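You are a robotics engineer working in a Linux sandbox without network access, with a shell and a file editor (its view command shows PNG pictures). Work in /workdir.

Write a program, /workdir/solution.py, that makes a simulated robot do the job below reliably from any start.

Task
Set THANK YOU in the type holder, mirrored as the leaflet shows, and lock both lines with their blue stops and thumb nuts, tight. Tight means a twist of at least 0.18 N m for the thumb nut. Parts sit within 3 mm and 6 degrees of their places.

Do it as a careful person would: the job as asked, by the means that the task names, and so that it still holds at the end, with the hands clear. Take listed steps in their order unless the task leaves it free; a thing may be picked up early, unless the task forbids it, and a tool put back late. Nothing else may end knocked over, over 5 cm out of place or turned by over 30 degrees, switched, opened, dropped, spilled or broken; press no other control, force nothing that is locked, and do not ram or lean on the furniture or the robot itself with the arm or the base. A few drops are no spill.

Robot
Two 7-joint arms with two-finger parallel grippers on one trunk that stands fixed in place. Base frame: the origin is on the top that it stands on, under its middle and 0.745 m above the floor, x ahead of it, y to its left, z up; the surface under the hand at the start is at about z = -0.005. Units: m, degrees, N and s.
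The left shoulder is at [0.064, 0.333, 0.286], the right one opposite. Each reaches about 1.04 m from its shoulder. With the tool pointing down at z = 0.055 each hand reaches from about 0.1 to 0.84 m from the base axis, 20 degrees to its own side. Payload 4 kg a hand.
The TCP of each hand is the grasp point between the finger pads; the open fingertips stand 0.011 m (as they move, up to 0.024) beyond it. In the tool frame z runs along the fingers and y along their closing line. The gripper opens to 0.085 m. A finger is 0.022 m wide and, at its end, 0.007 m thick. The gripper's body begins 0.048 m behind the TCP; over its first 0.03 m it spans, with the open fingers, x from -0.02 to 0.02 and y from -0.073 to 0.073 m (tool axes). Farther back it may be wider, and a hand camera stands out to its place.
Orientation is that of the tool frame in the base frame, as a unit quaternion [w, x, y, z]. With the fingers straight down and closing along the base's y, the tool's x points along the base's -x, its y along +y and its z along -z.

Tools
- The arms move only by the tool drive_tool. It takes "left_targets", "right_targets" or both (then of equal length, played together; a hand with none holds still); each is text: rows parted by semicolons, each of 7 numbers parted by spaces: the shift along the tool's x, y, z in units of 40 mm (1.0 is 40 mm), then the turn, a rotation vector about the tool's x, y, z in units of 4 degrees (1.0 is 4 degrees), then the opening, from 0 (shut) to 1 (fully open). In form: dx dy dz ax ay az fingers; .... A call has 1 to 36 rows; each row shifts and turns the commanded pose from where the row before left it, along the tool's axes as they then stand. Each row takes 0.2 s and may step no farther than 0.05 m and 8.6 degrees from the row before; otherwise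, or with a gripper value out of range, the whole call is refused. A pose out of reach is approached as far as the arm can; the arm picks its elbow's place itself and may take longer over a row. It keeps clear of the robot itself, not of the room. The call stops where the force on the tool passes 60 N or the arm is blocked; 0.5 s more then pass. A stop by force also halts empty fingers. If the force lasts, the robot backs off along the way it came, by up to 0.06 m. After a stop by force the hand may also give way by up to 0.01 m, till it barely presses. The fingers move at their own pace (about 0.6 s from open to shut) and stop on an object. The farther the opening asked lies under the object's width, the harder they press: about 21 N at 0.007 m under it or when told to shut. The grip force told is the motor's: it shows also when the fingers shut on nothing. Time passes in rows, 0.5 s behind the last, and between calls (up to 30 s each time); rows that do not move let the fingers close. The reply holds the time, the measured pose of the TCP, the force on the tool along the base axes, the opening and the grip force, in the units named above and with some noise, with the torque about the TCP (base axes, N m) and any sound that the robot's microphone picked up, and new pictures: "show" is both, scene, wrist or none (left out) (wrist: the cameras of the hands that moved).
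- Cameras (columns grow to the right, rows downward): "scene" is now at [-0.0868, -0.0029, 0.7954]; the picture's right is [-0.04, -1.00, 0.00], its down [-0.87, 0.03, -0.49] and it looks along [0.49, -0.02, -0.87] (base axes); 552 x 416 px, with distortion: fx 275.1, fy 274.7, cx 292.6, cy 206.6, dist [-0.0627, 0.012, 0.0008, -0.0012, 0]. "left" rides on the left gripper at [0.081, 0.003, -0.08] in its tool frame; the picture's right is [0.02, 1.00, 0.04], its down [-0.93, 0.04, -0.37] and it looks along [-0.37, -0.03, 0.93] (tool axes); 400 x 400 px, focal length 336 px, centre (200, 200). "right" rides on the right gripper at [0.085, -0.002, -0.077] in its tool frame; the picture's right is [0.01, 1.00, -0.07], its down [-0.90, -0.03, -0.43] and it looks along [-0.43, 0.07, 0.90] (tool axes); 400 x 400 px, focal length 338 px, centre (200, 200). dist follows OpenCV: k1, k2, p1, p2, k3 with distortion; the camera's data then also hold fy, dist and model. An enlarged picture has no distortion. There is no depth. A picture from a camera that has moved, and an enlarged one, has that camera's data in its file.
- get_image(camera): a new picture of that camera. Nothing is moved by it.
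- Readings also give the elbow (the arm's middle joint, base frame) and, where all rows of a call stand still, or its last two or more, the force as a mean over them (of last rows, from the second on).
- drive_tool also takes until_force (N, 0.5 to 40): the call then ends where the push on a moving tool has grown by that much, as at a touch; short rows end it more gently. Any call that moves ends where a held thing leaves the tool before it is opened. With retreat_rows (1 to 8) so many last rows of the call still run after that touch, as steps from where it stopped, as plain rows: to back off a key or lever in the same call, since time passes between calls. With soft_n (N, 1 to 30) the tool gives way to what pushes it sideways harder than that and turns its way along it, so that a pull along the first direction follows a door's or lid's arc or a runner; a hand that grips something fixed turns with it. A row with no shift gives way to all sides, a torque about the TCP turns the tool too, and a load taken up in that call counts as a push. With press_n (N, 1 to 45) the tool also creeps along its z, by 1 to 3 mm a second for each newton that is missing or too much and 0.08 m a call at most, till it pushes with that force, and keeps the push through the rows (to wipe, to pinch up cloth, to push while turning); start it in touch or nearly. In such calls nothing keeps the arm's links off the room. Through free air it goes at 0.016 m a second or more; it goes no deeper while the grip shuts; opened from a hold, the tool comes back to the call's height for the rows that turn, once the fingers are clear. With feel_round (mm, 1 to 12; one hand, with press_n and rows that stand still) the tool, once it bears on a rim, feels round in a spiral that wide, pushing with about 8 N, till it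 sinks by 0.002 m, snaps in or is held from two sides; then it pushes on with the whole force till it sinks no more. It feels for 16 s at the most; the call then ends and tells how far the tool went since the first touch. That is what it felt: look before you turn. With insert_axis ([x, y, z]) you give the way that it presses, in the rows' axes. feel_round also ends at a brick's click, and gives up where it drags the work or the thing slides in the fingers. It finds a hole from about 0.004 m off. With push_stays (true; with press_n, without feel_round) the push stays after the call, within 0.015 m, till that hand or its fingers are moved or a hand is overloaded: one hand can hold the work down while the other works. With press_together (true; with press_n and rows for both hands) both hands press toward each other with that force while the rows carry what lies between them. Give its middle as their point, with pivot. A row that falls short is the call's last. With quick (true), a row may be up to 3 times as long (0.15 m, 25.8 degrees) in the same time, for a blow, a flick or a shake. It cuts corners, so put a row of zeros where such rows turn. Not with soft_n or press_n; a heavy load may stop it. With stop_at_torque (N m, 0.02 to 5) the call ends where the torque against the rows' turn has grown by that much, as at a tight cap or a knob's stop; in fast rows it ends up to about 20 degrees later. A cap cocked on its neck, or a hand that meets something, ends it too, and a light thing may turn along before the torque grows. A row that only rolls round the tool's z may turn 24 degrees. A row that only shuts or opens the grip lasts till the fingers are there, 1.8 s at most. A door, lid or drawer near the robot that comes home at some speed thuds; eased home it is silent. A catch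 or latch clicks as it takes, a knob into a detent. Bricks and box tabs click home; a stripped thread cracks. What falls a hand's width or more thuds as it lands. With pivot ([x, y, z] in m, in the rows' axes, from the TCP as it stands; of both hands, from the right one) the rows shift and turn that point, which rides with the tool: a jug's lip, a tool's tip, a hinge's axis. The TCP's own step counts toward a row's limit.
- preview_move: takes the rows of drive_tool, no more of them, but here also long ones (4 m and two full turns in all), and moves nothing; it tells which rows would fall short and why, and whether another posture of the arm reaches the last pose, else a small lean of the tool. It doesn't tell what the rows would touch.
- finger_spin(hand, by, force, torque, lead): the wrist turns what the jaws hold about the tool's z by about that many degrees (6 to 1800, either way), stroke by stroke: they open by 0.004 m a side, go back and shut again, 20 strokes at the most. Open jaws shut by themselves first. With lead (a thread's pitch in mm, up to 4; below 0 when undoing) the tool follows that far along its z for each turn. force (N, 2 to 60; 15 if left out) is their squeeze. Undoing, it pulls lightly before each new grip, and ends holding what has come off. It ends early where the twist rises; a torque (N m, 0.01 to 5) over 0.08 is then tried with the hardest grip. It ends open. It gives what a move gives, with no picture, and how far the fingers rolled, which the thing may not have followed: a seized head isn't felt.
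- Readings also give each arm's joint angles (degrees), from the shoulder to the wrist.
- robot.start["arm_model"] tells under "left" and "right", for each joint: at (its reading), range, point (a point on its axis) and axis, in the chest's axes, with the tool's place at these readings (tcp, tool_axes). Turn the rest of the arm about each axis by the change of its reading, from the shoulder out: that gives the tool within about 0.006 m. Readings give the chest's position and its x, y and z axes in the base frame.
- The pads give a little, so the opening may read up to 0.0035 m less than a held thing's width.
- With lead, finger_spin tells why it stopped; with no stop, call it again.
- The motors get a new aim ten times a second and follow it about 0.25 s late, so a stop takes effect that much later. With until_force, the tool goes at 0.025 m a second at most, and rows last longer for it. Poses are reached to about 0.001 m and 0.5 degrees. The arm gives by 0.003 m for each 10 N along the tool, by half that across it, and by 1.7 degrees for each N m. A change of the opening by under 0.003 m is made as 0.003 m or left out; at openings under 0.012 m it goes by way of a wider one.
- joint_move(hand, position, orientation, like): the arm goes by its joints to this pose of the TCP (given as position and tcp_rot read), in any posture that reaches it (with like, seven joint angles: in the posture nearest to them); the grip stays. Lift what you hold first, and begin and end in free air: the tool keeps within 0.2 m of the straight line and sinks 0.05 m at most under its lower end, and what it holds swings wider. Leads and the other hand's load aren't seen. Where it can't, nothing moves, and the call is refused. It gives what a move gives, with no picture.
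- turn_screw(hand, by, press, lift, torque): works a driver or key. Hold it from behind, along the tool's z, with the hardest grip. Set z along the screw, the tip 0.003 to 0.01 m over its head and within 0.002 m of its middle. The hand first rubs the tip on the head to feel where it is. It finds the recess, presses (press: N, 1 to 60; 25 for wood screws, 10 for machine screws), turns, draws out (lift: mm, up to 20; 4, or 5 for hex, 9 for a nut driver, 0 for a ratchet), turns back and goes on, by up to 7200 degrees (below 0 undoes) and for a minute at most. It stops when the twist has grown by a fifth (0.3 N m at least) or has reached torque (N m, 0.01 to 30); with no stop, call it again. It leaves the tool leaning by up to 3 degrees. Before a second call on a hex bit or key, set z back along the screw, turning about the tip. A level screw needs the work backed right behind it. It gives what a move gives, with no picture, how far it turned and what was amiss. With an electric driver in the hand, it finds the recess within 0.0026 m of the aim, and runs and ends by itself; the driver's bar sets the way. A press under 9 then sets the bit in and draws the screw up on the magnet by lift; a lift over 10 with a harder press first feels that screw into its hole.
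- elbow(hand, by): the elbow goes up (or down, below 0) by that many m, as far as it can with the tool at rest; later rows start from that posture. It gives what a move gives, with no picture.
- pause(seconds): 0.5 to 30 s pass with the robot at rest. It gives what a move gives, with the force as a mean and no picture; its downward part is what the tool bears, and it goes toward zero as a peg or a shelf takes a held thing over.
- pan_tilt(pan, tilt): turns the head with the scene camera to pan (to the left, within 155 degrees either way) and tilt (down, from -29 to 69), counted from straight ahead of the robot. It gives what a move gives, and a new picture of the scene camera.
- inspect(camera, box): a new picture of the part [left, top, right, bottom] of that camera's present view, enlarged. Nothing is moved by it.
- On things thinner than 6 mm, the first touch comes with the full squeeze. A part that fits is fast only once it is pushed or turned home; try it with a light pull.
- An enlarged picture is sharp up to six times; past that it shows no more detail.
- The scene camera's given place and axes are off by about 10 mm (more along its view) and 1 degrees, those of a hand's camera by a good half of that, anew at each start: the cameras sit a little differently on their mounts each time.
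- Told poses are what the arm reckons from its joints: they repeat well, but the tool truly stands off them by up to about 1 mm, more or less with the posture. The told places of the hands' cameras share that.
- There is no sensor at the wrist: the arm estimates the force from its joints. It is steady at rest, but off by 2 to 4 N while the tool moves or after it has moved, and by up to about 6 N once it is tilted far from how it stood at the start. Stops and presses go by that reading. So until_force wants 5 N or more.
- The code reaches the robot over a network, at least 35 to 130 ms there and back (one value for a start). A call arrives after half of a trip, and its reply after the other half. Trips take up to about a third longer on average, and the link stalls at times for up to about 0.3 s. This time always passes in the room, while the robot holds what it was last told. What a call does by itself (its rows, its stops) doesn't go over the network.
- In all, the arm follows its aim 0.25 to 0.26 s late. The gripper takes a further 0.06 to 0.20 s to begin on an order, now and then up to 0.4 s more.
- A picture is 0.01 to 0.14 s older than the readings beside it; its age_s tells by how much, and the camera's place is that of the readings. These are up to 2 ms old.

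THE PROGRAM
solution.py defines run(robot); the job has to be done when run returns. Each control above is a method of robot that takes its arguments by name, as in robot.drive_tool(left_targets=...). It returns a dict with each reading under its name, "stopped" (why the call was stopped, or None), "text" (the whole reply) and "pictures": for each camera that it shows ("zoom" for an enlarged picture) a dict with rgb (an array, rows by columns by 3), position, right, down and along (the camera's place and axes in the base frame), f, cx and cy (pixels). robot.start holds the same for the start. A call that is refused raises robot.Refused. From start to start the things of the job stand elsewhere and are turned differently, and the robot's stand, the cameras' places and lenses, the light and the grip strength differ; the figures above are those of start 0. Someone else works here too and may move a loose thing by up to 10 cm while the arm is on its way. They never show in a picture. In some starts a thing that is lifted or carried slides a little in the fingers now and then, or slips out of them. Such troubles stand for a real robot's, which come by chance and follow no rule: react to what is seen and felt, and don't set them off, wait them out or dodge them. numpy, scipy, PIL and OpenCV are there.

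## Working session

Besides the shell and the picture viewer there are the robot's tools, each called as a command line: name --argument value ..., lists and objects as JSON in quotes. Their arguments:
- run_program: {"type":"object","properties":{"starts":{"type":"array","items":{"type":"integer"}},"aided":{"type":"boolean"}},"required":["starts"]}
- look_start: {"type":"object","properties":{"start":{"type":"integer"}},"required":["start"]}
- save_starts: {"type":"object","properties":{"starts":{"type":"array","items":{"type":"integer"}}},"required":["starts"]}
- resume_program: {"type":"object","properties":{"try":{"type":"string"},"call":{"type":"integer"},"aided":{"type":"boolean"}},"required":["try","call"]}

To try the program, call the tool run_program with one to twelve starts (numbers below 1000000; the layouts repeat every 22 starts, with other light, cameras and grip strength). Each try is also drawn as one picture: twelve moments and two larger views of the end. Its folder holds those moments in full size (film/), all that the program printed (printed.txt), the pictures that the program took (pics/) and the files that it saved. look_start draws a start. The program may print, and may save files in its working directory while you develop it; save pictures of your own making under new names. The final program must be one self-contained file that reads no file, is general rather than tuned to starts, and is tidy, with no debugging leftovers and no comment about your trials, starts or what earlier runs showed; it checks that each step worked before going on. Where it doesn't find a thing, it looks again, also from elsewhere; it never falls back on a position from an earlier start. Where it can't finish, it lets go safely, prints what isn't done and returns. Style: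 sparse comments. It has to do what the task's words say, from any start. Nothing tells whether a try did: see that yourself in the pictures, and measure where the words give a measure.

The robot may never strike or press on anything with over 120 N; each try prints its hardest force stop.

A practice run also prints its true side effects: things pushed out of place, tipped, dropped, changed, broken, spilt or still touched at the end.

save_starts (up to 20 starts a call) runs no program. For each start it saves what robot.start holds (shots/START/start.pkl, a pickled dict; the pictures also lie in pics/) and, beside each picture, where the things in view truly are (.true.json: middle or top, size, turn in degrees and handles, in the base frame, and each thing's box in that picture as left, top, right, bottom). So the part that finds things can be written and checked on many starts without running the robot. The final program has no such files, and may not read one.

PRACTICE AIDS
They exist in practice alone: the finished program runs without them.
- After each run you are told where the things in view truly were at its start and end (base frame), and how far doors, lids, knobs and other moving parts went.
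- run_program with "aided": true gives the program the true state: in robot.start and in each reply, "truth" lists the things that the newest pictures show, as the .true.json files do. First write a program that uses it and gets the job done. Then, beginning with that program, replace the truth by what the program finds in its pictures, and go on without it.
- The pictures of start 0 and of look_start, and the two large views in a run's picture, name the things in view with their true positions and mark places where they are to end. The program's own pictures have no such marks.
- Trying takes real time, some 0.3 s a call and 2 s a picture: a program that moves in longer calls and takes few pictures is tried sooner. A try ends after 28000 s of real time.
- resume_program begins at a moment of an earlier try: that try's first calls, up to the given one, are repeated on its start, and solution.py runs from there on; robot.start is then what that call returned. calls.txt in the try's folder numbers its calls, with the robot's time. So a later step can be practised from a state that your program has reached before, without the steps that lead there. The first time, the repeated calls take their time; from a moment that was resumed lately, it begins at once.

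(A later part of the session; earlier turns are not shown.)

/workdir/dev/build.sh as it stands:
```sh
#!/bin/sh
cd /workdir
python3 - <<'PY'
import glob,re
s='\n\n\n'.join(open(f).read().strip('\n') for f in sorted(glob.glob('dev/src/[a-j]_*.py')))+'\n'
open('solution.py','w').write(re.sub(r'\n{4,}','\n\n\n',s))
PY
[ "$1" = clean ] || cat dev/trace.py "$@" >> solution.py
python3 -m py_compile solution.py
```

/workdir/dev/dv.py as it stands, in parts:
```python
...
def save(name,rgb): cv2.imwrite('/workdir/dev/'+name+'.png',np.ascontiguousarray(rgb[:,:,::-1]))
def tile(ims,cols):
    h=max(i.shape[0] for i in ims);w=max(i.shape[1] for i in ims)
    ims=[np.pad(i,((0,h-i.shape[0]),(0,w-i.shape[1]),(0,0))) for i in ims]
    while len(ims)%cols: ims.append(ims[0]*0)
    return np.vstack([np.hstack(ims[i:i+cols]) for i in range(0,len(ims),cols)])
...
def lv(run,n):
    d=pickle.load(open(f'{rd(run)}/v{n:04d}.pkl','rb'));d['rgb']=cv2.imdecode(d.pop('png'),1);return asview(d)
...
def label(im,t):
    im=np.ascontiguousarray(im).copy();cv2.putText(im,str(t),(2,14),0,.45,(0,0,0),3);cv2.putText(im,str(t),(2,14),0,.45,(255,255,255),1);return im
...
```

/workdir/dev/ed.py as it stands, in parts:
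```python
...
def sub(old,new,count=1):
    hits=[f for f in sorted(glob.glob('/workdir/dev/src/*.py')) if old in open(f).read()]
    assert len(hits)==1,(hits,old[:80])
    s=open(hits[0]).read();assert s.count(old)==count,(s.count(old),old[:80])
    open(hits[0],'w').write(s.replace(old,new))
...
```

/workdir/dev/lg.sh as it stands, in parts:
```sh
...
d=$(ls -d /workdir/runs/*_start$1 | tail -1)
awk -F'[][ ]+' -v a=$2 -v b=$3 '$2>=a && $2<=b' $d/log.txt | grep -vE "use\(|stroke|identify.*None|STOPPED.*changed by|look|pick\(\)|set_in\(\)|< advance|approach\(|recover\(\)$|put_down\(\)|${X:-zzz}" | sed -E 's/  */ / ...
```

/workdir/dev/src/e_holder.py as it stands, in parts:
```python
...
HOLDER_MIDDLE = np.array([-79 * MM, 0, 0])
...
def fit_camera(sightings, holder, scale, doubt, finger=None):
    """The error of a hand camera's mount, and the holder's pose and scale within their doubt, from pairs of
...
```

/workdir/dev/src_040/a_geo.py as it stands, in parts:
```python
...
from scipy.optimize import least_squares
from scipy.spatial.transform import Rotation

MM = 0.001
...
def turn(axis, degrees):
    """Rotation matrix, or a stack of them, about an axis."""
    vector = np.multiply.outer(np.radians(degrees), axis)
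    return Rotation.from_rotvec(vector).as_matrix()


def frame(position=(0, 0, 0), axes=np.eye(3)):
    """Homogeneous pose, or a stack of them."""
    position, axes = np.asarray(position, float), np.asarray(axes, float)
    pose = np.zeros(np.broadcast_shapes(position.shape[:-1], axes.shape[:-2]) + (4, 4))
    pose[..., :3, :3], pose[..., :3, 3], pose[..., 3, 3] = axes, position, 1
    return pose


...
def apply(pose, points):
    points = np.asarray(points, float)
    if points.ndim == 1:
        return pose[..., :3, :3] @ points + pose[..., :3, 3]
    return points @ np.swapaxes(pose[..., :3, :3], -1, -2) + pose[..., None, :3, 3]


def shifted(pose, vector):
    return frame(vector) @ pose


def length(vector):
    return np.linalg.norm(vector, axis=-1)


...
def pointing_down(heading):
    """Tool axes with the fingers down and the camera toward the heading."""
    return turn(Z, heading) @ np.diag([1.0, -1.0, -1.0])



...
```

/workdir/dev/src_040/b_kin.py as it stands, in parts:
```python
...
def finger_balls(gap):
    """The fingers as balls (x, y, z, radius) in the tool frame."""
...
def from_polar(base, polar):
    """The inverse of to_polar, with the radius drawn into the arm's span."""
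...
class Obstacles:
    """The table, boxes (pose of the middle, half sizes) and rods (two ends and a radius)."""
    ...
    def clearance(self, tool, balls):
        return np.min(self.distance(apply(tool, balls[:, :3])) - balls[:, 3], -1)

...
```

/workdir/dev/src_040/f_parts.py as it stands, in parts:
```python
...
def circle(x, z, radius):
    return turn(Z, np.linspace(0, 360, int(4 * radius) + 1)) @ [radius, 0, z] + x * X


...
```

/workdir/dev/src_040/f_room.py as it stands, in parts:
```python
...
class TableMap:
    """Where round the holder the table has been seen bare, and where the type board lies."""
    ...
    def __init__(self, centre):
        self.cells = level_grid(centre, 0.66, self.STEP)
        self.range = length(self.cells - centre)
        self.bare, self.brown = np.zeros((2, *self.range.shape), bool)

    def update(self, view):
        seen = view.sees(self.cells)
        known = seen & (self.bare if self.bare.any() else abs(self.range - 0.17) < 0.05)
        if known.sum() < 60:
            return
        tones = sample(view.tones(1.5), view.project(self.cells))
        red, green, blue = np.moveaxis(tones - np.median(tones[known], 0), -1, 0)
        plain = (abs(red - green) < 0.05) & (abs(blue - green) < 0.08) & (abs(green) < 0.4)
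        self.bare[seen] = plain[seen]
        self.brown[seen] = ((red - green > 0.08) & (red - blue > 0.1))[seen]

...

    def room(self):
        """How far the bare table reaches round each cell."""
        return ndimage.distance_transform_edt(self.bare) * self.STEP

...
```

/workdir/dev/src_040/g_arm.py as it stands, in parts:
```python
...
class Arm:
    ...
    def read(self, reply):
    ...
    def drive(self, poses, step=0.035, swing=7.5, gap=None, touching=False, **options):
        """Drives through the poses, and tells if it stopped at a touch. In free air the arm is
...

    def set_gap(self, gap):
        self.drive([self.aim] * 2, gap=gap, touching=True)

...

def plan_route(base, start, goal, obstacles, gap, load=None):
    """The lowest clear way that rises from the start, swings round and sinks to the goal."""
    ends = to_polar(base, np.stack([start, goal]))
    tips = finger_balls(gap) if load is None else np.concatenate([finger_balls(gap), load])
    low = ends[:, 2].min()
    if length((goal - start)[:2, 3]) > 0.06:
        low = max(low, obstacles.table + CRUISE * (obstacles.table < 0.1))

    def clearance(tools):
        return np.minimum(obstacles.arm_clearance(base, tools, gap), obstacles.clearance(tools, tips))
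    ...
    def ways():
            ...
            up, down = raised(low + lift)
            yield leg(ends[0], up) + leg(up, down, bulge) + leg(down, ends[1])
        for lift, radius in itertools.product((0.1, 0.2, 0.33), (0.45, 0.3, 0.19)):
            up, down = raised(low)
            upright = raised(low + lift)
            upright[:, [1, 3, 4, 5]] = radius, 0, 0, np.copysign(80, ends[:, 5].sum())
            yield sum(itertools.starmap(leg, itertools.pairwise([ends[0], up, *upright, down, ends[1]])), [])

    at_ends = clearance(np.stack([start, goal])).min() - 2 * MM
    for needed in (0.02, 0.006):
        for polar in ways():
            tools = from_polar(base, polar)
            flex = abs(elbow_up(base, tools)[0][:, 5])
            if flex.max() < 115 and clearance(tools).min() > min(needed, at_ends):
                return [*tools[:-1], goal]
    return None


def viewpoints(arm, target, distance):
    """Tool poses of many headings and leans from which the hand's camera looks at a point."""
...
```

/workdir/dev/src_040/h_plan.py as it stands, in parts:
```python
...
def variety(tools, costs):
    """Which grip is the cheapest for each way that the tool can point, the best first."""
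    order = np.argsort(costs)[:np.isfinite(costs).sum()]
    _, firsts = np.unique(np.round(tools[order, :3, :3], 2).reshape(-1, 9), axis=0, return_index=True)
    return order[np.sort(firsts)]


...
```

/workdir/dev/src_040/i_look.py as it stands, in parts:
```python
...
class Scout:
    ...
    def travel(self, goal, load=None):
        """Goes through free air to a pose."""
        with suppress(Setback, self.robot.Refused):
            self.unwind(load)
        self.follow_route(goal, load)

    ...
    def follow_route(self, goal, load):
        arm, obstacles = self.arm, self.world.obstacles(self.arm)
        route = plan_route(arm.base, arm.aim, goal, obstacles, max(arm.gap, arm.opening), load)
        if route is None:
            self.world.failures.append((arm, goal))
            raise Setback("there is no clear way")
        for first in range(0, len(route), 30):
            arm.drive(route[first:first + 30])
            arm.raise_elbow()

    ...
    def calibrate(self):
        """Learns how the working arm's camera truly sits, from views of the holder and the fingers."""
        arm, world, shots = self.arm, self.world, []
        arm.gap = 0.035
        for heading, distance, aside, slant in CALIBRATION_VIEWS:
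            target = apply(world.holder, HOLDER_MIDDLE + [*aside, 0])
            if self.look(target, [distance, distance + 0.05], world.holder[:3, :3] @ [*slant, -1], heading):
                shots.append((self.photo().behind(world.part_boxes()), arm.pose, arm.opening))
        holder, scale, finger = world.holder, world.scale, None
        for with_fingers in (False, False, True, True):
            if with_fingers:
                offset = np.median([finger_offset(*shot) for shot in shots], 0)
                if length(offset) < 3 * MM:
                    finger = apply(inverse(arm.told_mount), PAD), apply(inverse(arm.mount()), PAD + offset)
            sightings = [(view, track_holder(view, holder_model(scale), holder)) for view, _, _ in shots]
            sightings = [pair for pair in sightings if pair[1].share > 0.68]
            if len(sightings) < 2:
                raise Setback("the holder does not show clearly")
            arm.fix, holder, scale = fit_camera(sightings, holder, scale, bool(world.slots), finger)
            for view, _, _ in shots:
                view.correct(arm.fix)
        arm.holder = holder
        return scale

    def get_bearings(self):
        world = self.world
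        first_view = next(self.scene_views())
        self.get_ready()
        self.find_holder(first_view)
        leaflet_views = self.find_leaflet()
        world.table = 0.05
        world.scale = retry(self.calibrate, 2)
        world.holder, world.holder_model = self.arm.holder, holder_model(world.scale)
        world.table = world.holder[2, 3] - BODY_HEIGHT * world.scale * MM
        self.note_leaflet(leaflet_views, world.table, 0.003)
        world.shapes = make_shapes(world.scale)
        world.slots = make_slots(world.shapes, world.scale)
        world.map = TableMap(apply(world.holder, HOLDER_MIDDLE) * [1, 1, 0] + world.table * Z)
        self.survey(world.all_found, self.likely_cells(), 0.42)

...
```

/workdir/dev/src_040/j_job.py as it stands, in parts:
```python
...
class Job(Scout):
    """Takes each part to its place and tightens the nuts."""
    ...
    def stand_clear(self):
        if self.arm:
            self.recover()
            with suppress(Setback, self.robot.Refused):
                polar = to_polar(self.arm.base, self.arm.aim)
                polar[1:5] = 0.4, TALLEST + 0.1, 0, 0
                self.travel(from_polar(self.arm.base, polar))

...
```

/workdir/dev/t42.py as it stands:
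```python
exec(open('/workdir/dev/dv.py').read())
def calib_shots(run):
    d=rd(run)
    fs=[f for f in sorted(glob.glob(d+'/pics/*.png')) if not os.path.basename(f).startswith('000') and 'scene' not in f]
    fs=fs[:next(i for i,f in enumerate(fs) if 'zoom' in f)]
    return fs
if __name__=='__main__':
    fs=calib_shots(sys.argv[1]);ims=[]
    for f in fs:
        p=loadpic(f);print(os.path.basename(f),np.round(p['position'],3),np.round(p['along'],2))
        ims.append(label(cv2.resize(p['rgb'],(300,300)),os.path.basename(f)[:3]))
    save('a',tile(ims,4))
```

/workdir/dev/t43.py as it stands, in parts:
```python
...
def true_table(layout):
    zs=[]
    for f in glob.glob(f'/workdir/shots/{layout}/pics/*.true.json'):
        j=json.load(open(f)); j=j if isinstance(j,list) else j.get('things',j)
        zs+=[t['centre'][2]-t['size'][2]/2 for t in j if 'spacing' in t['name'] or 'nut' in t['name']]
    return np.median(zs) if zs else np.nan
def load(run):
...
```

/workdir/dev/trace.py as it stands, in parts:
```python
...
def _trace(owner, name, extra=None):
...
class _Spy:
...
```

```bash
cd /workdir && sed -n 1,22p dev/src/a_geo.py && grep -n "^def frame" -A9 dev/src/a_geo.py && cat > dev/e.py <<'EOF'
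from ed import *
sub('''        """Learns how the working arm's camera truly sits, from views of the holder and the fingers."""''',
'''        """Learns how the working arm's camera truly sits: from views of the holder, then also from
        its height as felt, then also from where the fingers show."""''')
sub('''        for with_fingers in (False, False, True, True):
            if with_fingers:
''','''        doubt = [1.5 * MM] * 3 + [0, 0, 0.003, 0] if world.slots else [0.03] * 3 + [0, 0, 0.1, 0.1]
        for aid in (None, None, "touch", "fingers", "fingers"):
            if aid == "touch":
                rise = self.feel_holder(holder)
                if abs(rise) < min(4 * doubt[2], 0.012):
                    holder, doubt[2] = shifted(holder, rise * Z), 0
            if aid == "fingers":
''')
sub('''fit_camera(sightings, holder, scale, bool(world.slots), finger)''','''fit_camera(sightings, holder, scale, doubt, finger)''')
sub('''    def get_bearings(self):''','''    def feel_holder(self, holder):
        """How much higher than it looks the fingertips find the rib between the holder's channels."""
        arm, obstacles = self.arm, self.world.obstacles(self.arm)
        arm.gap, obstacles.table = 5 * MM, holder[2, 3]
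        fingers, axes = finger_balls(arm.gap), viewpoints(arm, holder[:3, 3], 0)[:, :3, :3]
        points = apply(frame(axes=axes), fingers[:, :3])
        tips = np.sum(points * softmax(-points[..., 2:] / (0.3 * MM), axis=1), 1)
        rib = apply(holder, (np.outer([-15, -50, -85, -140], X) + 6 * Z) * MM)
        tools = frame(rib[:, None] - tips, axes).reshape(-1, 4, 4)
        costs = self.world.costs(arm, tools, [arm.gap], obstacles, 1)
        for tool in tools[variety(tools, costs)[:3]]:
            with suppress(Setback):
                self.travel(shifted(tool, 0.06 * Z))
                arm.drive([shifted(tool, 8 * MM * Z)], step=0.012)
                touch = arm.feel(shifted(tool, -0.02 * Z))
                arm.drive([shifted(tool, 0.06 * Z)], step=0.012)
                if touch is not None:
                    return Obstacles(holder[2, 3]).clearance(touch, fingers)
        return np.inf

    def get_bearings(self):''')
sub('''    def set_gap(self, gap):''','''    def feel(self, goal):
        """Creeps toward a pose, and gives the pose at which a touch stopped it twice, if any."""
        for _ in range(5):
            before = self.pose
            if not self.drive([goal], step=0.0015, touching=True, until_force=6):
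                break
            if length((self.pose - before)[:3, 3]) < 0.5 * MM:
                return self.pose
        return None

    def set_gap(self, gap):''')
sub('''from scipy.spatial.transform import Rotation
''','''from scipy.spatial import KDTree
from scipy.spatial.transform import Rotation
from scipy.special import softmax
''')
sub('''        self.bare, self.brown = np.zeros((2, *self.range.shape), bool)''','''        self.seen, self.bare, self.brown = np.zeros((3, *self.range.shape), bool)''')
sub('''        self.bare[seen] = plain[seen]
''','''        self.seen |= seen
        self.bare[seen] = plain[seen]
''')
sub('''    def room(self):''','''    def beyond(self):
        """The cells that have been seen to lie past the table's edges."""
        labels, _ = ndimage.label(ndimage.binary_opening(self.bare, np.ones((2, 2))) | (self.range < 0.06))
        table = np.uint8(labels == labels.flat[self.range.argmin()])
        cv2.fillConvexPoly(table, cv2.convexHull(cv2.findNonZero(table)), 1)
        return self.cells[ndimage.binary_opening(self.seen & ~self.bare & (table == 0), np.ones((3, 3)))]

    def room(self):''')
sub('''def plan_route(base, start, goal, obstacles, gap, load=None):
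    """The lowest clear way that rises from the start, swings round and sinks to the goal."""''',
'''def plan_route(base, start, goal, obstacles, gap, load=None, drops=()):
    """The lowest clear way that rises from the start, swings round and sinks to the goal. It bends a
    little to keep off the places where a load would drop past the table."""''')
sub('''    at_ends = clearance(np.stack([start, goal])).min() - 2 * MM
    for needed in (0.02, 0.006):
        for polar in ways():
''','''    def exposure(polar):
        inland = KDTree(drops[:, :2]).query(from_polar(base, polar)[:, :2, 3])[0] if len(drops) else np.inf
        return round(np.sum(np.maximum(0.08 - inland, 0)) / 0.06)

    at_ends = clearance(np.stack([start, goal])).min() - 2 * MM
    for needed in (0.02, 0.006):
        others = ways()
        for polar in itertools.chain(sorted(itertools.islice(others, 4), key=exposure), others):
''')
sub('''        route = plan_route(arm.base, arm.aim, goal, obstacles, max(arm.gap, arm.opening), load)''',
'''        drops = () if load is None else self.world.map.beyond()
        route = plan_route(arm.base, arm.aim, goal, obstacles, max(arm.gap, arm.opening), load, drops)''')
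EOF
python3 dev/e.py; awk 'length>110' dev/src/*.py
cat > dev/t45.py <<'EOF'
exec(open('/workdir/dev/dv.py').read())
import re
ims=[]
for run in ['039_start28','039_start11','039_start16','037_start3','037_start0','034_start21']:
    d='/workdir/runs/'+run; L=open(d+'/log.txt').read().splitlines()
    cal=next(l for l in L if '< calibrate' in l); c0=int(cal[1:5])
    m=re.search(r'holder pose\[([^]]*)\]h(\S+?)l',cal); H=frame(np.array(m[1].split(),float)*MM,turn(Z,float(m[2])))
    tm=TableMap(apply(H,HOLDER_MIDDLE)-0.0175*Z)
    for f in sorted(glob.glob(d+'/v*.pkl')):
        n=int(f[-8:-4])
        if c0<n<260:
            v=lv(d,n)
            if v.focal[0]<400: tm.update(v)
    drops=tm.beyond()
    im=np.zeros((440,440,3),np.uint8); c=tm.cells.reshape(-1,3).mean(0)
    P=lambda p:np.rint(220+(np.asarray(p)[...,[1,0]]-c[[1,0]])*-330).astype(int)
    for pts,col in ((tm.cells[tm.seen],(70,70,70)),(tm.cells[tm.bare],(170,170,140)),(drops,(150,40,40))):
        for q in P(pts): cv2.circle(im,tuple(q.tolist()),2,col,-1)
    if '28' in run:
        base=np.array([.064,.333,0]); a=frame([.314,.314,.064],pointing_down(16)); b=frame([.237,.719,.064],pointing_down(60))
        for dr,col in (((),(255,255,0)),(drops,(0,255,0))):
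            r=np.array(plan_route(base,a,b,Obstacles(-0.005),0.02,None,dr)); cv2.polylines(im,[P(r[:,:3,3])],False,col,1)
            print(np.round(KDTree(drops[:,:2]).query(r[:,:2,3])[0],2))
    ims.append(label(im,run))
save('a',tile(ims,3))
EOF
python3 dev/t45.py
```

```text
"""Sets THANK YOU in the type holder and locks both lines with stops and thumb nuts."""

import copy
import itertools
from collections import Counter
from contextlib import suppress
from dataclasses import dataclass, replace

import cv2
import numpy as np
from scipy import ndimage
from scipy.optimize import least_squares
from scipy.spatial.transform import Rotation

MM = 0.001
X, Y, Z = np.eye(3)
CUBE = np.array(list(itertools.product((-1, 0, 1), repeat=3)))


# ---------------------------------------------------------------- geometry

def turn(axis, degrees):
28:def frame(position=(0, 0, 0), axes=np.eye(3)):
29-    """Homogeneous pose, or a stack of them."""
30-    position, axes = np.asarray(position, float), np.asarray(axes, float)
31-    pose = np.zeros(np.broadcast_shapes(position.shape[:-1], axes.shape[:-2]) + (4, 4))
32-    pose[..., :3, :3], pose[..., :3, 3], pose[..., 3, 3] = axes, position, 1
33-    return pose
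34-
35-
36-def nudge(step):
37-    """Small pose change from a shift in m and a rotation vector in radians."""
[0.09 0.08 0.06 0.05 0.04 0.04 0.05 0.08 0.11 0.08 0.06 0.07 0.09 0.1  0.09 0.09]
[0.09 0.11 0.1  0.1  0.09 0.09 0.09 0.1  0.12 0.13 0.12 0.11 0.11 0.12 0.09 0.09]
```

View /workdir/dev/a.png

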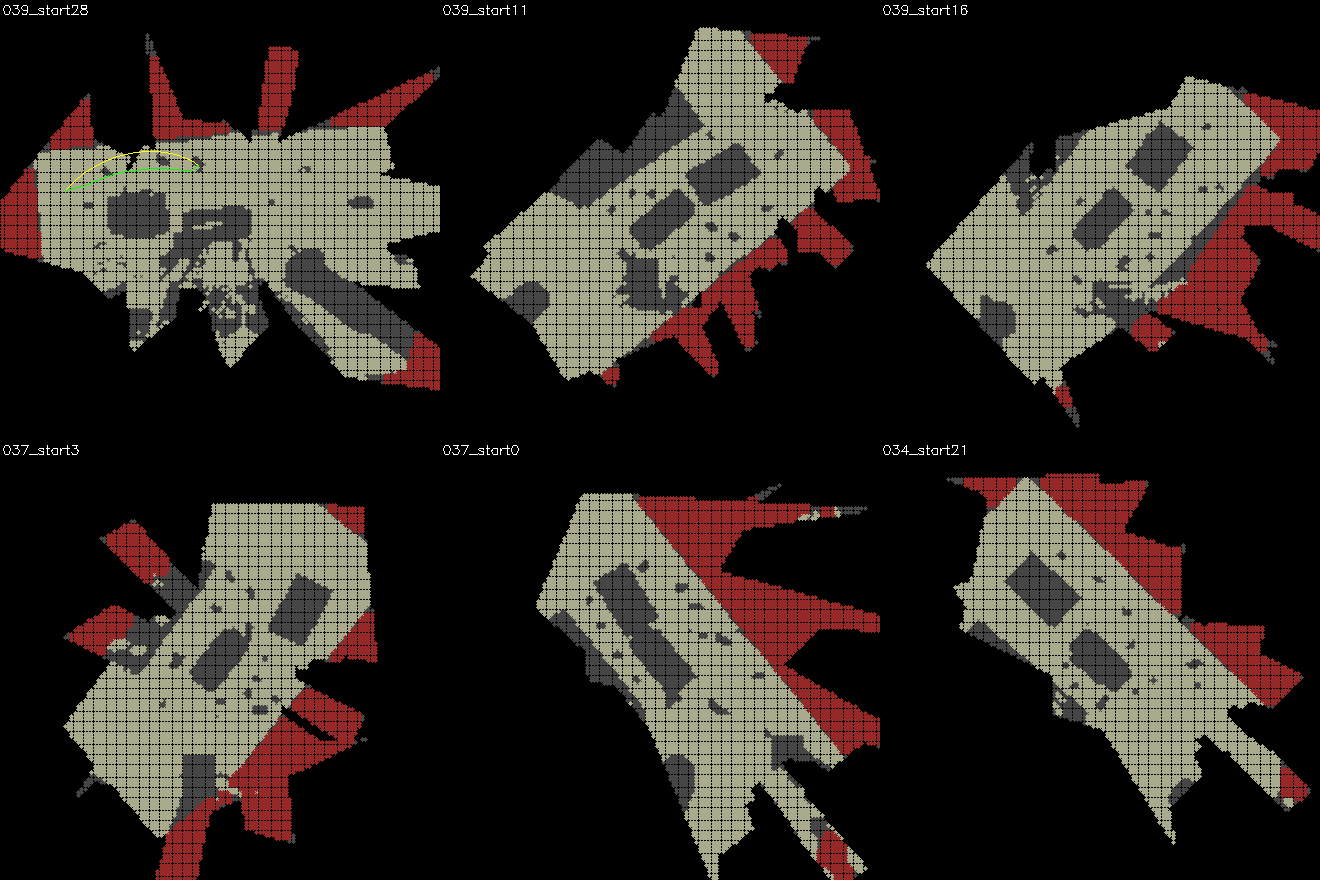

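```bash
cd /workdir && cat >> dev/trace.py <<'EOF'


_trace(Scout, "feel_holder", _arm)
_trace(Arm, "feel", lambda r, s, *a: f"F{np.round(s.force, 1)} open{s.opening * 1e3:.1f}")
EOF
cat > dev/caltest.py <<'EOF'


def run(robot):
    job = Job(_Spy(robot))
    job.survey = lambda *a: True
    try:
        job.get_bearings()
        print(f"table {job.world.table * 1e3:.1f} scale {job.world.scale:.3f}")
    except Exception:
        print(_tb.format_exc()[-600:])
    robot.pan_tilt(pan=150, tilt=-25)
    job.stand_clear()
EOF
dev/build.sh dev/caltest.py
```

```text
(no output)
```

run_program --starts '[123,50,33,17,7,2]'

```text
start 123: the program ran to its end; ended at 97 s after 38 calls; force stops 0; side effects: none; picture: runs/045_start123/film.png
truly, at the start (base frame, m): letter t type middle [0.51, -0.749, 0.003], turned -127.0 degrees; letter h type middle [0.458, -0.398, 0.003], turned 118.0 degrees; letter a type middle [0.284, -0.406, 0.003], turned 128.0 degrees; letter n type middle [0.495, -0.6, 0.011], turned 150.0 degrees; letter k type middle [0.345, -0.507, 0.003], turned -60.0 degrees; letter y type middle [0.596, -0.579, 0.003], turned 169.0 degrees; letter o type middle [0.505, -0.465, 0.003], turned 3.0 degrees; letter u type middle [0.38, -0.716, 0.003], turned -152.0 degrees; short spacing block middle [0.323, -0.542, 0.001], turned 136.0 degrees; end stop middle [0.371, -0.164, 0.001], turned 61.0 degrees; long spacing block middle [0.29, -0.251, 0.001], turned -67.0 degrees; thumb nut middle [0.303, -0.482, -0.002], turned -159.0 degrees; leaflet middle [0.594, -0.293, 0.115], turned -45.0 degrees; type board middle [0.484, -0.591, -0.004], turned -45.0 degrees
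truly, at the end (base frame, m): letter h type middle [0.458, -0.398, 0.003], turned 118.0 degrees; letter a type middle [0.284, -0.406, 0.003], turned 128.0 degrees; letter n type middle [0.495, -0.6, 0.011], turned 150.0 degrees; letter k type middle [0.345, -0.507, 0.003], turned -60.0 degrees; letter y type middle [0.596, -0.579, 0.003], turned 169.0 degrees; letter o type middle [0.505, -0.465, 0.003], turned 3.0 degrees; letter u type middle [0.38, -0.716, 0.003], turned -152.0 degrees; short spacing block middle [0.323, -0.542, 0.001], turned 136.0 degrees; long spacing block middle [0.29, -0.251, 0.001], turned -67.0 degrees; end stop middle [0.198, -0.509, 0.001], turned -22.0 degrees; thumb nut middle [0.158, -0.403, -0.002], turned -81.0 degrees; thumb nut middle [0.303, -0.482, -0.002], turned -159.0 degrees; leaflet middle [0.594, -0.293, 0.115], turned -45.0 degrees; type board middle [0.484, -0.591, -0.004], turned -45.0 degrees
table -8.3 scale 0.965

start 50: the program ran to its end; ended at 93 s after 37 calls; force stops 0; side effects: none; picture: runs/045_start50/film.png
truly, at the start (base frame, m): letter t type middle [0.264, 0.387, 0.005], turned -84.0 degrees; letter h type middle [0.073, 0.607, 0.005], turned -67.0 degrees; letter a type middle [0.023, 0.544, 0.005], turned -83.0 degrees; letter k type middle [0.314, 0.314, 0.005], turned 16.0 degrees; letter y type middle [0.308, 0.408, 0.005], turned 80.0 degrees; letter o type middle [0.292, 0.591, 0.005], turned -58.0 degrees; short spacing block middle [0.251, 0.181, 0.003], turned -116.0 degrees; end stop middle [0.221, -0.146, 0.003], turned 111.0 degrees; long spacing block middle [0.097, 0.101, 0.003], turned 47.0 degrees; end stop middle [0.066, 0.195, 0.003], turned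 166.0 degrees; thumb nut middle [0.313, 0.019, -0.001], turned -28.0 degrees; thumb nut middle [0.212, 0.097, -0.001], turned 99.0 degrees; type board middle [0.167, 0.498, -0.003], turned 95.0 degrees
truly, at the end (base frame, m): letter k type middle [0.314, 0.314, 0.005], turned 16.0 degrees; letter y type middle [0.308, 0.408, 0.005], turned 80.0 degrees; letter o type middle [0.292, 0.591, 0.005], turned -58.0 degrees; short spacing block middle [0.251, 0.181, 0.003], turned -116.0 degrees; end stop middle [0.221, -0.146, 0.003], turned 111.0 degrees; long spacing block middle [0.097, 0.101, 0.003], turned 47.0 degrees; end stop middle [0.066, 0.195, 0.003], turned 166.0 degrees; thumb nut middle [0.313, 0.019, -0.001], turned -28.0 degrees; thumb nut middle [0.212, 0.097, -0.001], turned 99.0 degrees
table -5.0 scale 0.951

start 33: the program ran to its end; ended at 116 s after 41 calls; force stops 0; side effects: none; picture: runs/045_start33/film.png
truly, at the start (base frame, m): letter t type middle [0.422, -0.593, 0.012], turned 81.0 degrees; letter h type middle [0.5, -0.541, 0.004], turned 106.0 degrees; letter a type middle [0.386, -0.79, 0.004], turned -1.0 degrees; letter n type middle [0.318, -0.304, 0.004], turned -174.0 degrees; letter k type middle [0.274, -0.706, 0.004], turned 75.0 degrees; letter y type middle [0.218, -0.542, 0.004], turned 5.0 degrees; letter o type middle [0.318, -0.36, 0.004], turned 73.0 degrees; letter u type middle [0.189, -0.611, 0.004], turned 49.0 degrees; short spacing block middle [0.026, -0.264, 0.002], turned 59.0 degrees; end stop middle [0.132, -0.278, 0.002], turned -125.0 degrees; end stop middle [0.052, -0.423, 0.002], turned 165.0 degrees; thumb nut middle [0.27, -0.242, -0.001], turned 82.0 degrees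; type board middle [0.379, -0.58, -0.003], turned -59.0 degrees; leaflet middle [0.487, -0.284, 0.134], turned -56.0 degrees
truly, at the end (base frame, m): letter t type middle [0.422, -0.593, 0.012], turned 81.0 degrees; letter h type middle [0.5, -0.541, 0.004], turned 106.0 degrees; letter n type middle [0.318, -0.304, 0.004], turned -174.0 degrees; letter y type middle [0.218, -0.542, 0.004], turned 5.0 degrees; letter o type middle [0.318, -0.36, 0.004], turned 73.0 degrees; letter u type middle [0.189, -0.611, 0.004], turned 49.0 degrees; end stop middle [0.132, -0.278, 0.002], turned -125.0 degrees; long spacing block middle [0.146, -0.46, 0.002], turned 98.0 degrees; thumb nut middle [0.27, -0.242, -0.001], turned 82.0 degrees; thumb nut middle [0.127, -0.537, -0.001], turned 53.0 degrees; leaflet middle [0.487, -0.284, 0.134], turned -56.0 degrees; type board middle [0.379, -0.58, -0.003], turned -59.0 degrees
table -6.1 scale 0.955

start 17: the program ran to its end; ended at 111 s after 39 calls; force stops 0; side effects: none; picture: runs/045_start17/film.png
truly, at the start (base frame, m): 
truly, at the end (base frame, m): 
table -7.8 scale 0.977

start 7: the program ran to its end; ended at 103 s after 38 calls; force stops 0; side effects: none; picture: runs/045_start7/film.png
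truly, at the start (base frame, m): letter t type middle [0.422, -0.694, 0.003], turned -68.0 degrees; letter h type middle [0.552, -0.449, 0.003], turned -36.0 degrees; letter a type middle [0.457, -0.57, 0.011], turned 166.0 degrees; letter n type middle [0.558, -0.601, 0.011], turned 158.0 degrees; letter k type middle [0.64, -0.504, 0.003], turned 153.0 degrees; letter y type middle [0.514, -0.397, 0.003], turned 7.0 degrees; letter o type middle [0.205, -0.386, 0.003], turned 149.0 degrees; letter u type middle [0.301, -0.477, 0.003], turned 20.0 degrees; end stop middle [0.351, -0.257, 0.001], turned -40.0 degrees; long spacing block middle [0.208, -0.186, 0.001], turned -79.0 degrees; end stop middle [0.067, -0.191, 0.001], turned 160.0 degrees; thumb nut middle [0.15, -0.328, -0.002], turned -164.0 degrees; type board middle [0.487, -0.554, -0.004], turned -59.0 degrees; leaflet middle [0.555, -0.186, 0.135], turned -53.0 degrees
truly, at the end (base frame, m): letter y type middle [0.514, -0.397, 0.003], turned 7.0 degrees; letter o type middle [0.205, -0.386, 0.003], turned 149.0 degrees; letter u type middle [0.301, -0.477, 0.003], turned 20.0 degrees; short spacing block middle [0.239, -0.401, 0.001], turned 7.0 degrees; end stop middle [0.351, -0.257, 0.001], turned -40.0 degrees; long spacing block middle [0.208, -0.186, 0.001], turned -79.0 degrees; end stop middle [0.067, -0.191, 0.001], turned 160.0 degrees; thumb nut middle [0.199, -0.445, -0.002], turned -17.0 degrees; thumb nut middle [0.15, -0.328, -0.002], turned -164.0 degrees; leaflet middle [0.555, -0.186, 0.135], turned -53.0 degrees; type board middle [0.487, -0.554, -0.004], turned -59.0 degrees
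table -7.4 scale 0.976

start 2: the program ran to its end; ended at 107 s after 37 calls; force stops 0; side effects: none; picture: runs/045_start2/film.png
truly, at the start (base frame, m): letter t type middle [0.478, -0.625, 0.012], turned -6.0 degrees; letter h type middle [0.44, -0.433, 0.001], turned 158.0 degrees; letter a type middle [0.233, -0.521, 0.004], turned 144.0 degrees; letter n type middle [0.529, -0.434, 0.004], turned -30.0 degrees; letter k type middle [0.331, -0.477, 0.004], turned 170.0 degrees; letter y type middle [0.572, -0.415, 0.004], turned 47.0 degrees; letter o type middle [0.452, -0.356, 0.004], turned -142.0 degrees; letter u type middle [0.559, -0.702, 0.004], turned -109.0 degrees; short spacing block middle [0.348, -0.267, 0.002], turned 26.0 degrees; end stop middle [0.254, -0.42, 0.002], turned -159.0 degrees; long spacing block middle [0.469, -0.304, 0.002], turned 43.0 degrees; end stop middle [0.01, -0.162, 0.002], turned 171.0 degrees; thumb nut middle [0.281, -0.228, -0.001], turned 77.0 degrees; type board middle [0.496, -0.575, -0.003], turned -52.0 degrees; leaflet middle [0.563, -0.188, 0.123], turned -48.0 degrees
truly, at the end (base frame, m): letter t type middle [0.478, -0.625, 0.012], turned -6.0 degrees; letter h type middle [0.44, -0.433, 0.001], turned 158.0 degrees; letter a type middle [0.233, -0.521, 0.004], turned 144.0 degrees; letter n type middle [0.529, -0.434, 0.004], turned -30.0 degrees; letter k type middle [0.331, -0.477, 0.004], turned 170.0 degrees; letter y type middle [0.572, -0.415, 0.004], turned 47.0 degrees; letter o type middle [0.452, -0.356, 0.004], turned -142.0 degrees; short spacing block middle [0.348, -0.267, 0.002], turned 26.0 degrees; end stop middle [0.254, -0.42, 0.002], turned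 -159.0 degrees; long spacing block middle [0.469, -0.304, 0.002], turned 43.0 degrees; thumb nut middle [0.281, -0.228, -0.001], turned 77.0 degrees; thumb nut middle [0.146, -0.4, -0.001], turned -162.0 degrees; leaflet middle [0.563, -0.188, 0.123], turned -48.0 degrees; type board middle [0.496, -0.575, -0.003], turned -52.0 degrees
table -6.7 scale 1.001
```

```bash
cd /workdir && for s in 123 50 33 17 7 2; do d=$(ls -d runs/*_start$s | tail -1); echo "== $s"; awk '/feel_holder\(/{p=1} p{print} /< calibrate/{p=0}' $d/log.txt | grep -vE "feel_holder\(|  feel\(" | sed -E 's/  */ /g; s/; the commanded.*//; s/drive_tool stopped in//' | cut -c1-130; done; python3 - <<'EOF'
exec(open('/workdir/dev/t43.py').read().split("def load(run)")[0])
print([round(true_table(s%22)*1e3,1) for s in (123,50,33,17,7,2)])
EOF
```

```text
== 123
[ 31 73s] travel(pose[ 356.5 -398.3 105.9]h82.2l0.0) = None j[-15 20 -3 129 2 32 94] 
[ 33 78s] STOPPED  row 16 (right hand): the force on the tool changed by as much as was asked
[ 34 80s] STOPPED  row 3 (right hand): the force on the tool changed by as much as was asked
[ 35 82s] < feel_holder = -0.006212 at pose[ 355.9 -397.8 105.9]h82.1l0.3 F[ 0.2 -0.2 -2.7] open5.3 
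[ 35 82s] < calibrate = 0.9646 fix[-6.6 4.6 1.2] [ 0.06 -0.54 -0.42] holder pose[ 389.3 -436.7 9.4]h-48.3l0.0 (10.7s)
== 50
[ 30 69s] travel(pose[150. 188.9 104.2]h83.0l0.0) = None j[83 41 5 86 -4 53 6] 
[ 32 75s] STOPPED  row 14 (right hand): the force on the tool changed by as much as was asked
[ 33 76s] STOPPED  row 4 (right hand): the force on the tool changed by as much as was asked
[ 34 78s] < feel_holder = -0.001507 at pose[150.1 189.4 104.1]h83.0l0.3 F[-1.9 1.1 -1.4] open4.1 
[ 34 78s] < calibrate = 0.9509 fix[ 6.8 2.8 -10.8] [-0.13 -0.39 0.66] holder pose[140.9 328.8 12.4]h93.7l0.0 (11.1s)
== 33
[ 33 91s] travel(pose[ 280.6 -443.3 102.8]h-108.5l0.0) = None j[ -5 15 27 139 -15 28 -64] 
[ 35 96s] STOPPED  row 13 (right hand): the force on the tool changed by as much as was asked
[ 36 97s] STOPPED  row 3 (right hand): the force on the tool changed by as much as was asked
[ 37 98s] STOPPED  row 3 (right hand): the force on the tool changed by as much as was asked
[ 38 101s] < feel_holder = -0.001117 at pose[ 280.9 -442.9 103.1]h-108.8l0.6 F[ 2.9 2.3 -2. ] open4.8 
[ 38 101s] < calibrate = 0.9555 fix[-0. 0.8 -3.8] [-0.28 0.08 -0.52] holder pose[ 290.2 -455.1 11.4]h-50.9l0.0 (10.8s)
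== 17
[ 32 86s] travel(pose[ 374.3 -463.9 101.1]h-104.0l0.0) = None j[ -4 24 26 124 -18 36 -62] 
[ 34 92s] STOPPED  row 13 (right hand): the force on the tool changed by as much as was asked
[ 35 93s] STOPPED  row 3 (right hand): the force on the tool changed by as much as was asked
[ 36 95s] < feel_holder = -0.0007646 at pose[ 373.5 -463.9 100.9]h-104.1l0.2 F[ 1.9 0.3 -0.4] open4.4 
[ 36 95s] < calibrate = 0.9771 fix[ 4.2 -2. -10.9] [ 0.07 -0.05 -0.62] holder pose[ 384.9 -474.2 10.1]h-46.0l0.0 (11.5s)
== 7
[ 31 79s] travel(pose[ 376. -387.6 101.8]h-51.5l0.0) = None j[ -5 21 6 127 -4 32 -37] 
[ 33 84s] STOPPED  row 12 (right hand): the force on the tool changed by as much as was asked
[ 34 85s] STOPPED  row 4 (right hand): the force on the tool changed by as much as was asked
[ 35 87s] < feel_holder = -0.00112 at pose[ 375.5 -387.2 101.6]h-51.7l0.1 F[-0.1 0.4 -1.7] open5.3 
[ 35 87s] < calibrate = 0.9757 fix[-5.2 -0.8 11.3] [-0.39 0.02 -0.16] holder pose[ 387.6 -396.6 10.4]h-38.5l0.0 (11.3s)
== 2
[ 30 82s] travel(pose[ 385.3 -400.8 100.7]h-13.6l0.0) = None j[ 9 24 28 125 -20 35 20] 
[ 32 87s] STOPPED  row 11 (right hand): the force on the tool changed by as much as was asked
[ 33 88s] STOPPED  row 3 (right hand): the force on the tool changed by as much as was asked
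[ 34 91s] < feel_holder = 0.001272 at pose[ 384.1 -400.5 101.1]h-13.4l0.4 F[-0.5 2.5 0.1] open5.3 
[ 34 91s] < calibrate = 1.001 fix[10. 1.5 -5. ] [-0.03 0. -0.97] holder pose[ 396.4 -411. 11.7]h-43.7l0.0 (11.6s)
[np.float64(-8.5), np.float64(-6.5), np.float64(-7.2), nan, np.float64(-8.2), np.float64(-7.5)]
```

```bash
cd /workdir && ls dev dev/src && cat dev/build.sh && grep -n "def unwind" -A32 dev/src/*.py
```

```text
dev:
a.png
a.py
b.png
base.py
build.sh
caltest.py
cat.py
collect.py
dv.py
e.py
ed.py
exp.py
exp0.py
final_035.py
final_040.py
fliptest.py
fumble.py
kin_test.py
lg.sh
m0.png
m1.png
m2.png
mont.py
nuts.py
pics.py
seen.py
shortfall.py
show.py
sightings.pkl
src
src_027
src_028
src_029
src_030
src_032
src_033
src_034
src_040
sum.sh
t1.py
t10.py
t11.log
t11.py
t2.py
t20.py
t21.py
t22.py
t23.py
t24.py
t25.py
t26.py
t27.py
t28.py
t29.py
t3.py
t30.py
t31.py
t32.py
t33.py
t34.py
t35.py
t36.py
t37.py
t38.py
t4.py
t40.py
t41.py
t42.py
t43.py
t44.py
t45.py
t5.py
t6.py
t7.py
t8.py
t9.py
top.py
trace.py
truth.py
tw.py
tw.sh
x1.py
x2.py

dev/src:
a_geo.py
b_kin.py
c_view.py
d_edges.py
e_holder.py
f_parts.py
f_room.py
g_arm.py
h_plan.py
i_look.py
j_job.py
#!/bin/sh
cd /workdir
python3 - <<'PY'
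import glob,re
s='\n\n\n'.join(open(f).read().strip('\n') for f in sorted(glob.glob('dev/src/[a-j]_*.py')))+'\n'
open('solution.py','w').write(re.sub(r'\n{4,}','\n\n\n',s))
PY
[ "$1" = clean ] || cat dev/trace.py "$@" >> solution.py
python3 -m py_compile solution.py
dev/src/i_look.py:49:    def unwind(self, load):
dev/src/i_look.py-50-        """Turns back a wrist or shoulder that has wound itself round, high up and where it is straight."""
dev/src/i_look.py-51-        arm = self.arm
dev/src/i_look.py-52-        flipped = abs(arm.joints[4]) > 115
dev/src/i_look.py-53-        if flipped or abs(arm.joints[2]) > 90:
dev/src/i_look.py-54-            swing, *_, heading = to_polar(arm.base, arm.aim)
dev/src/i_look.py-55-            swing = arm.sign * np.clip(arm.sign * swing, -30, 110)
dev/src/i_look.py-56-            heading = np.copysign(90, heading if abs(heading) > 90 else arm.sign * arm.joints[6])
dev/src/i_look.py-57-            for attitude in [(-60, heading), (0, 0)] if flipped else [(0, 0)]:
dev/src/i_look.py-58-                tool = from_polar(arm.base, [swing, 0.31, TALLEST + 0.15, 0, *attitude])
dev/src/i_look.py-59-                self.follow_route(tool, load)
dev/src/i_look.py-60-                arm.take_posture(tool)
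dev/src/i_look.py-61-
dev/src/i_look.py-62-    def follow_route(self, goal, load):
dev/src/i_look.py-63-        arm, obstacles = self.arm, self.world.obstacles(self.arm)
dev/src/i_look.py-64-        drops = () if load is None else self.world.map.beyond()
dev/src/i_look.py-65-        route = plan_route(arm.base, arm.aim, goal, obstacles, max(arm.gap, arm.opening), load, drops)
dev/src/i_look.py-66-        if route is None:
dev/src/i_look.py-67-            self.world.failures.append((arm, goal))
dev/src/i_look.py-68-            raise Setback("there is no clear way")
dev/src/i_look.py-69-        for first in range(0, len(route), 30):
dev/src/i_look.py-70-            arm.drive(route[first:first + 30])
dev/src/i_look.py-71-            arm.raise_elbow()
dev/src/i_look.py-72-
dev/src/i_look.py-73-    def stands(self, target, distances):
dev/src/i_look.py-74-        """Safe tool poses that look at a point, their cameras' poses and the costs of going there."""
dev/src/i_look.py-75-        arm, obstacles = self.arm, self.world.obstacles(self.arm)
dev/src/i_look.py-76-        tools = np.concatenate([viewpoints(arm, target, distance) for distance in distances])
dev/src/i_look.py-77-        cameras = tools @ arm.mount()
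dev/src/i_look.py-78-        cost = strain(arm.base, tools) + 100 * abs(length(cameras[:, :3, 3] - target) - distances[0])
dev/src/i_look.py-79-        cost += 0.08 * abs(to_polar(arm.base, tools) - to_polar(arm.base, arm.aim))[:, 5]
dev/src/i_look.py-80-        cost += 0.1 * lean_of(tools)
dev/src/i_look.py-81-        safe = (np.isfinite(cost) & (obstacles.arm_clearance(arm.base, tools, arm.gap) > 0.03)
```

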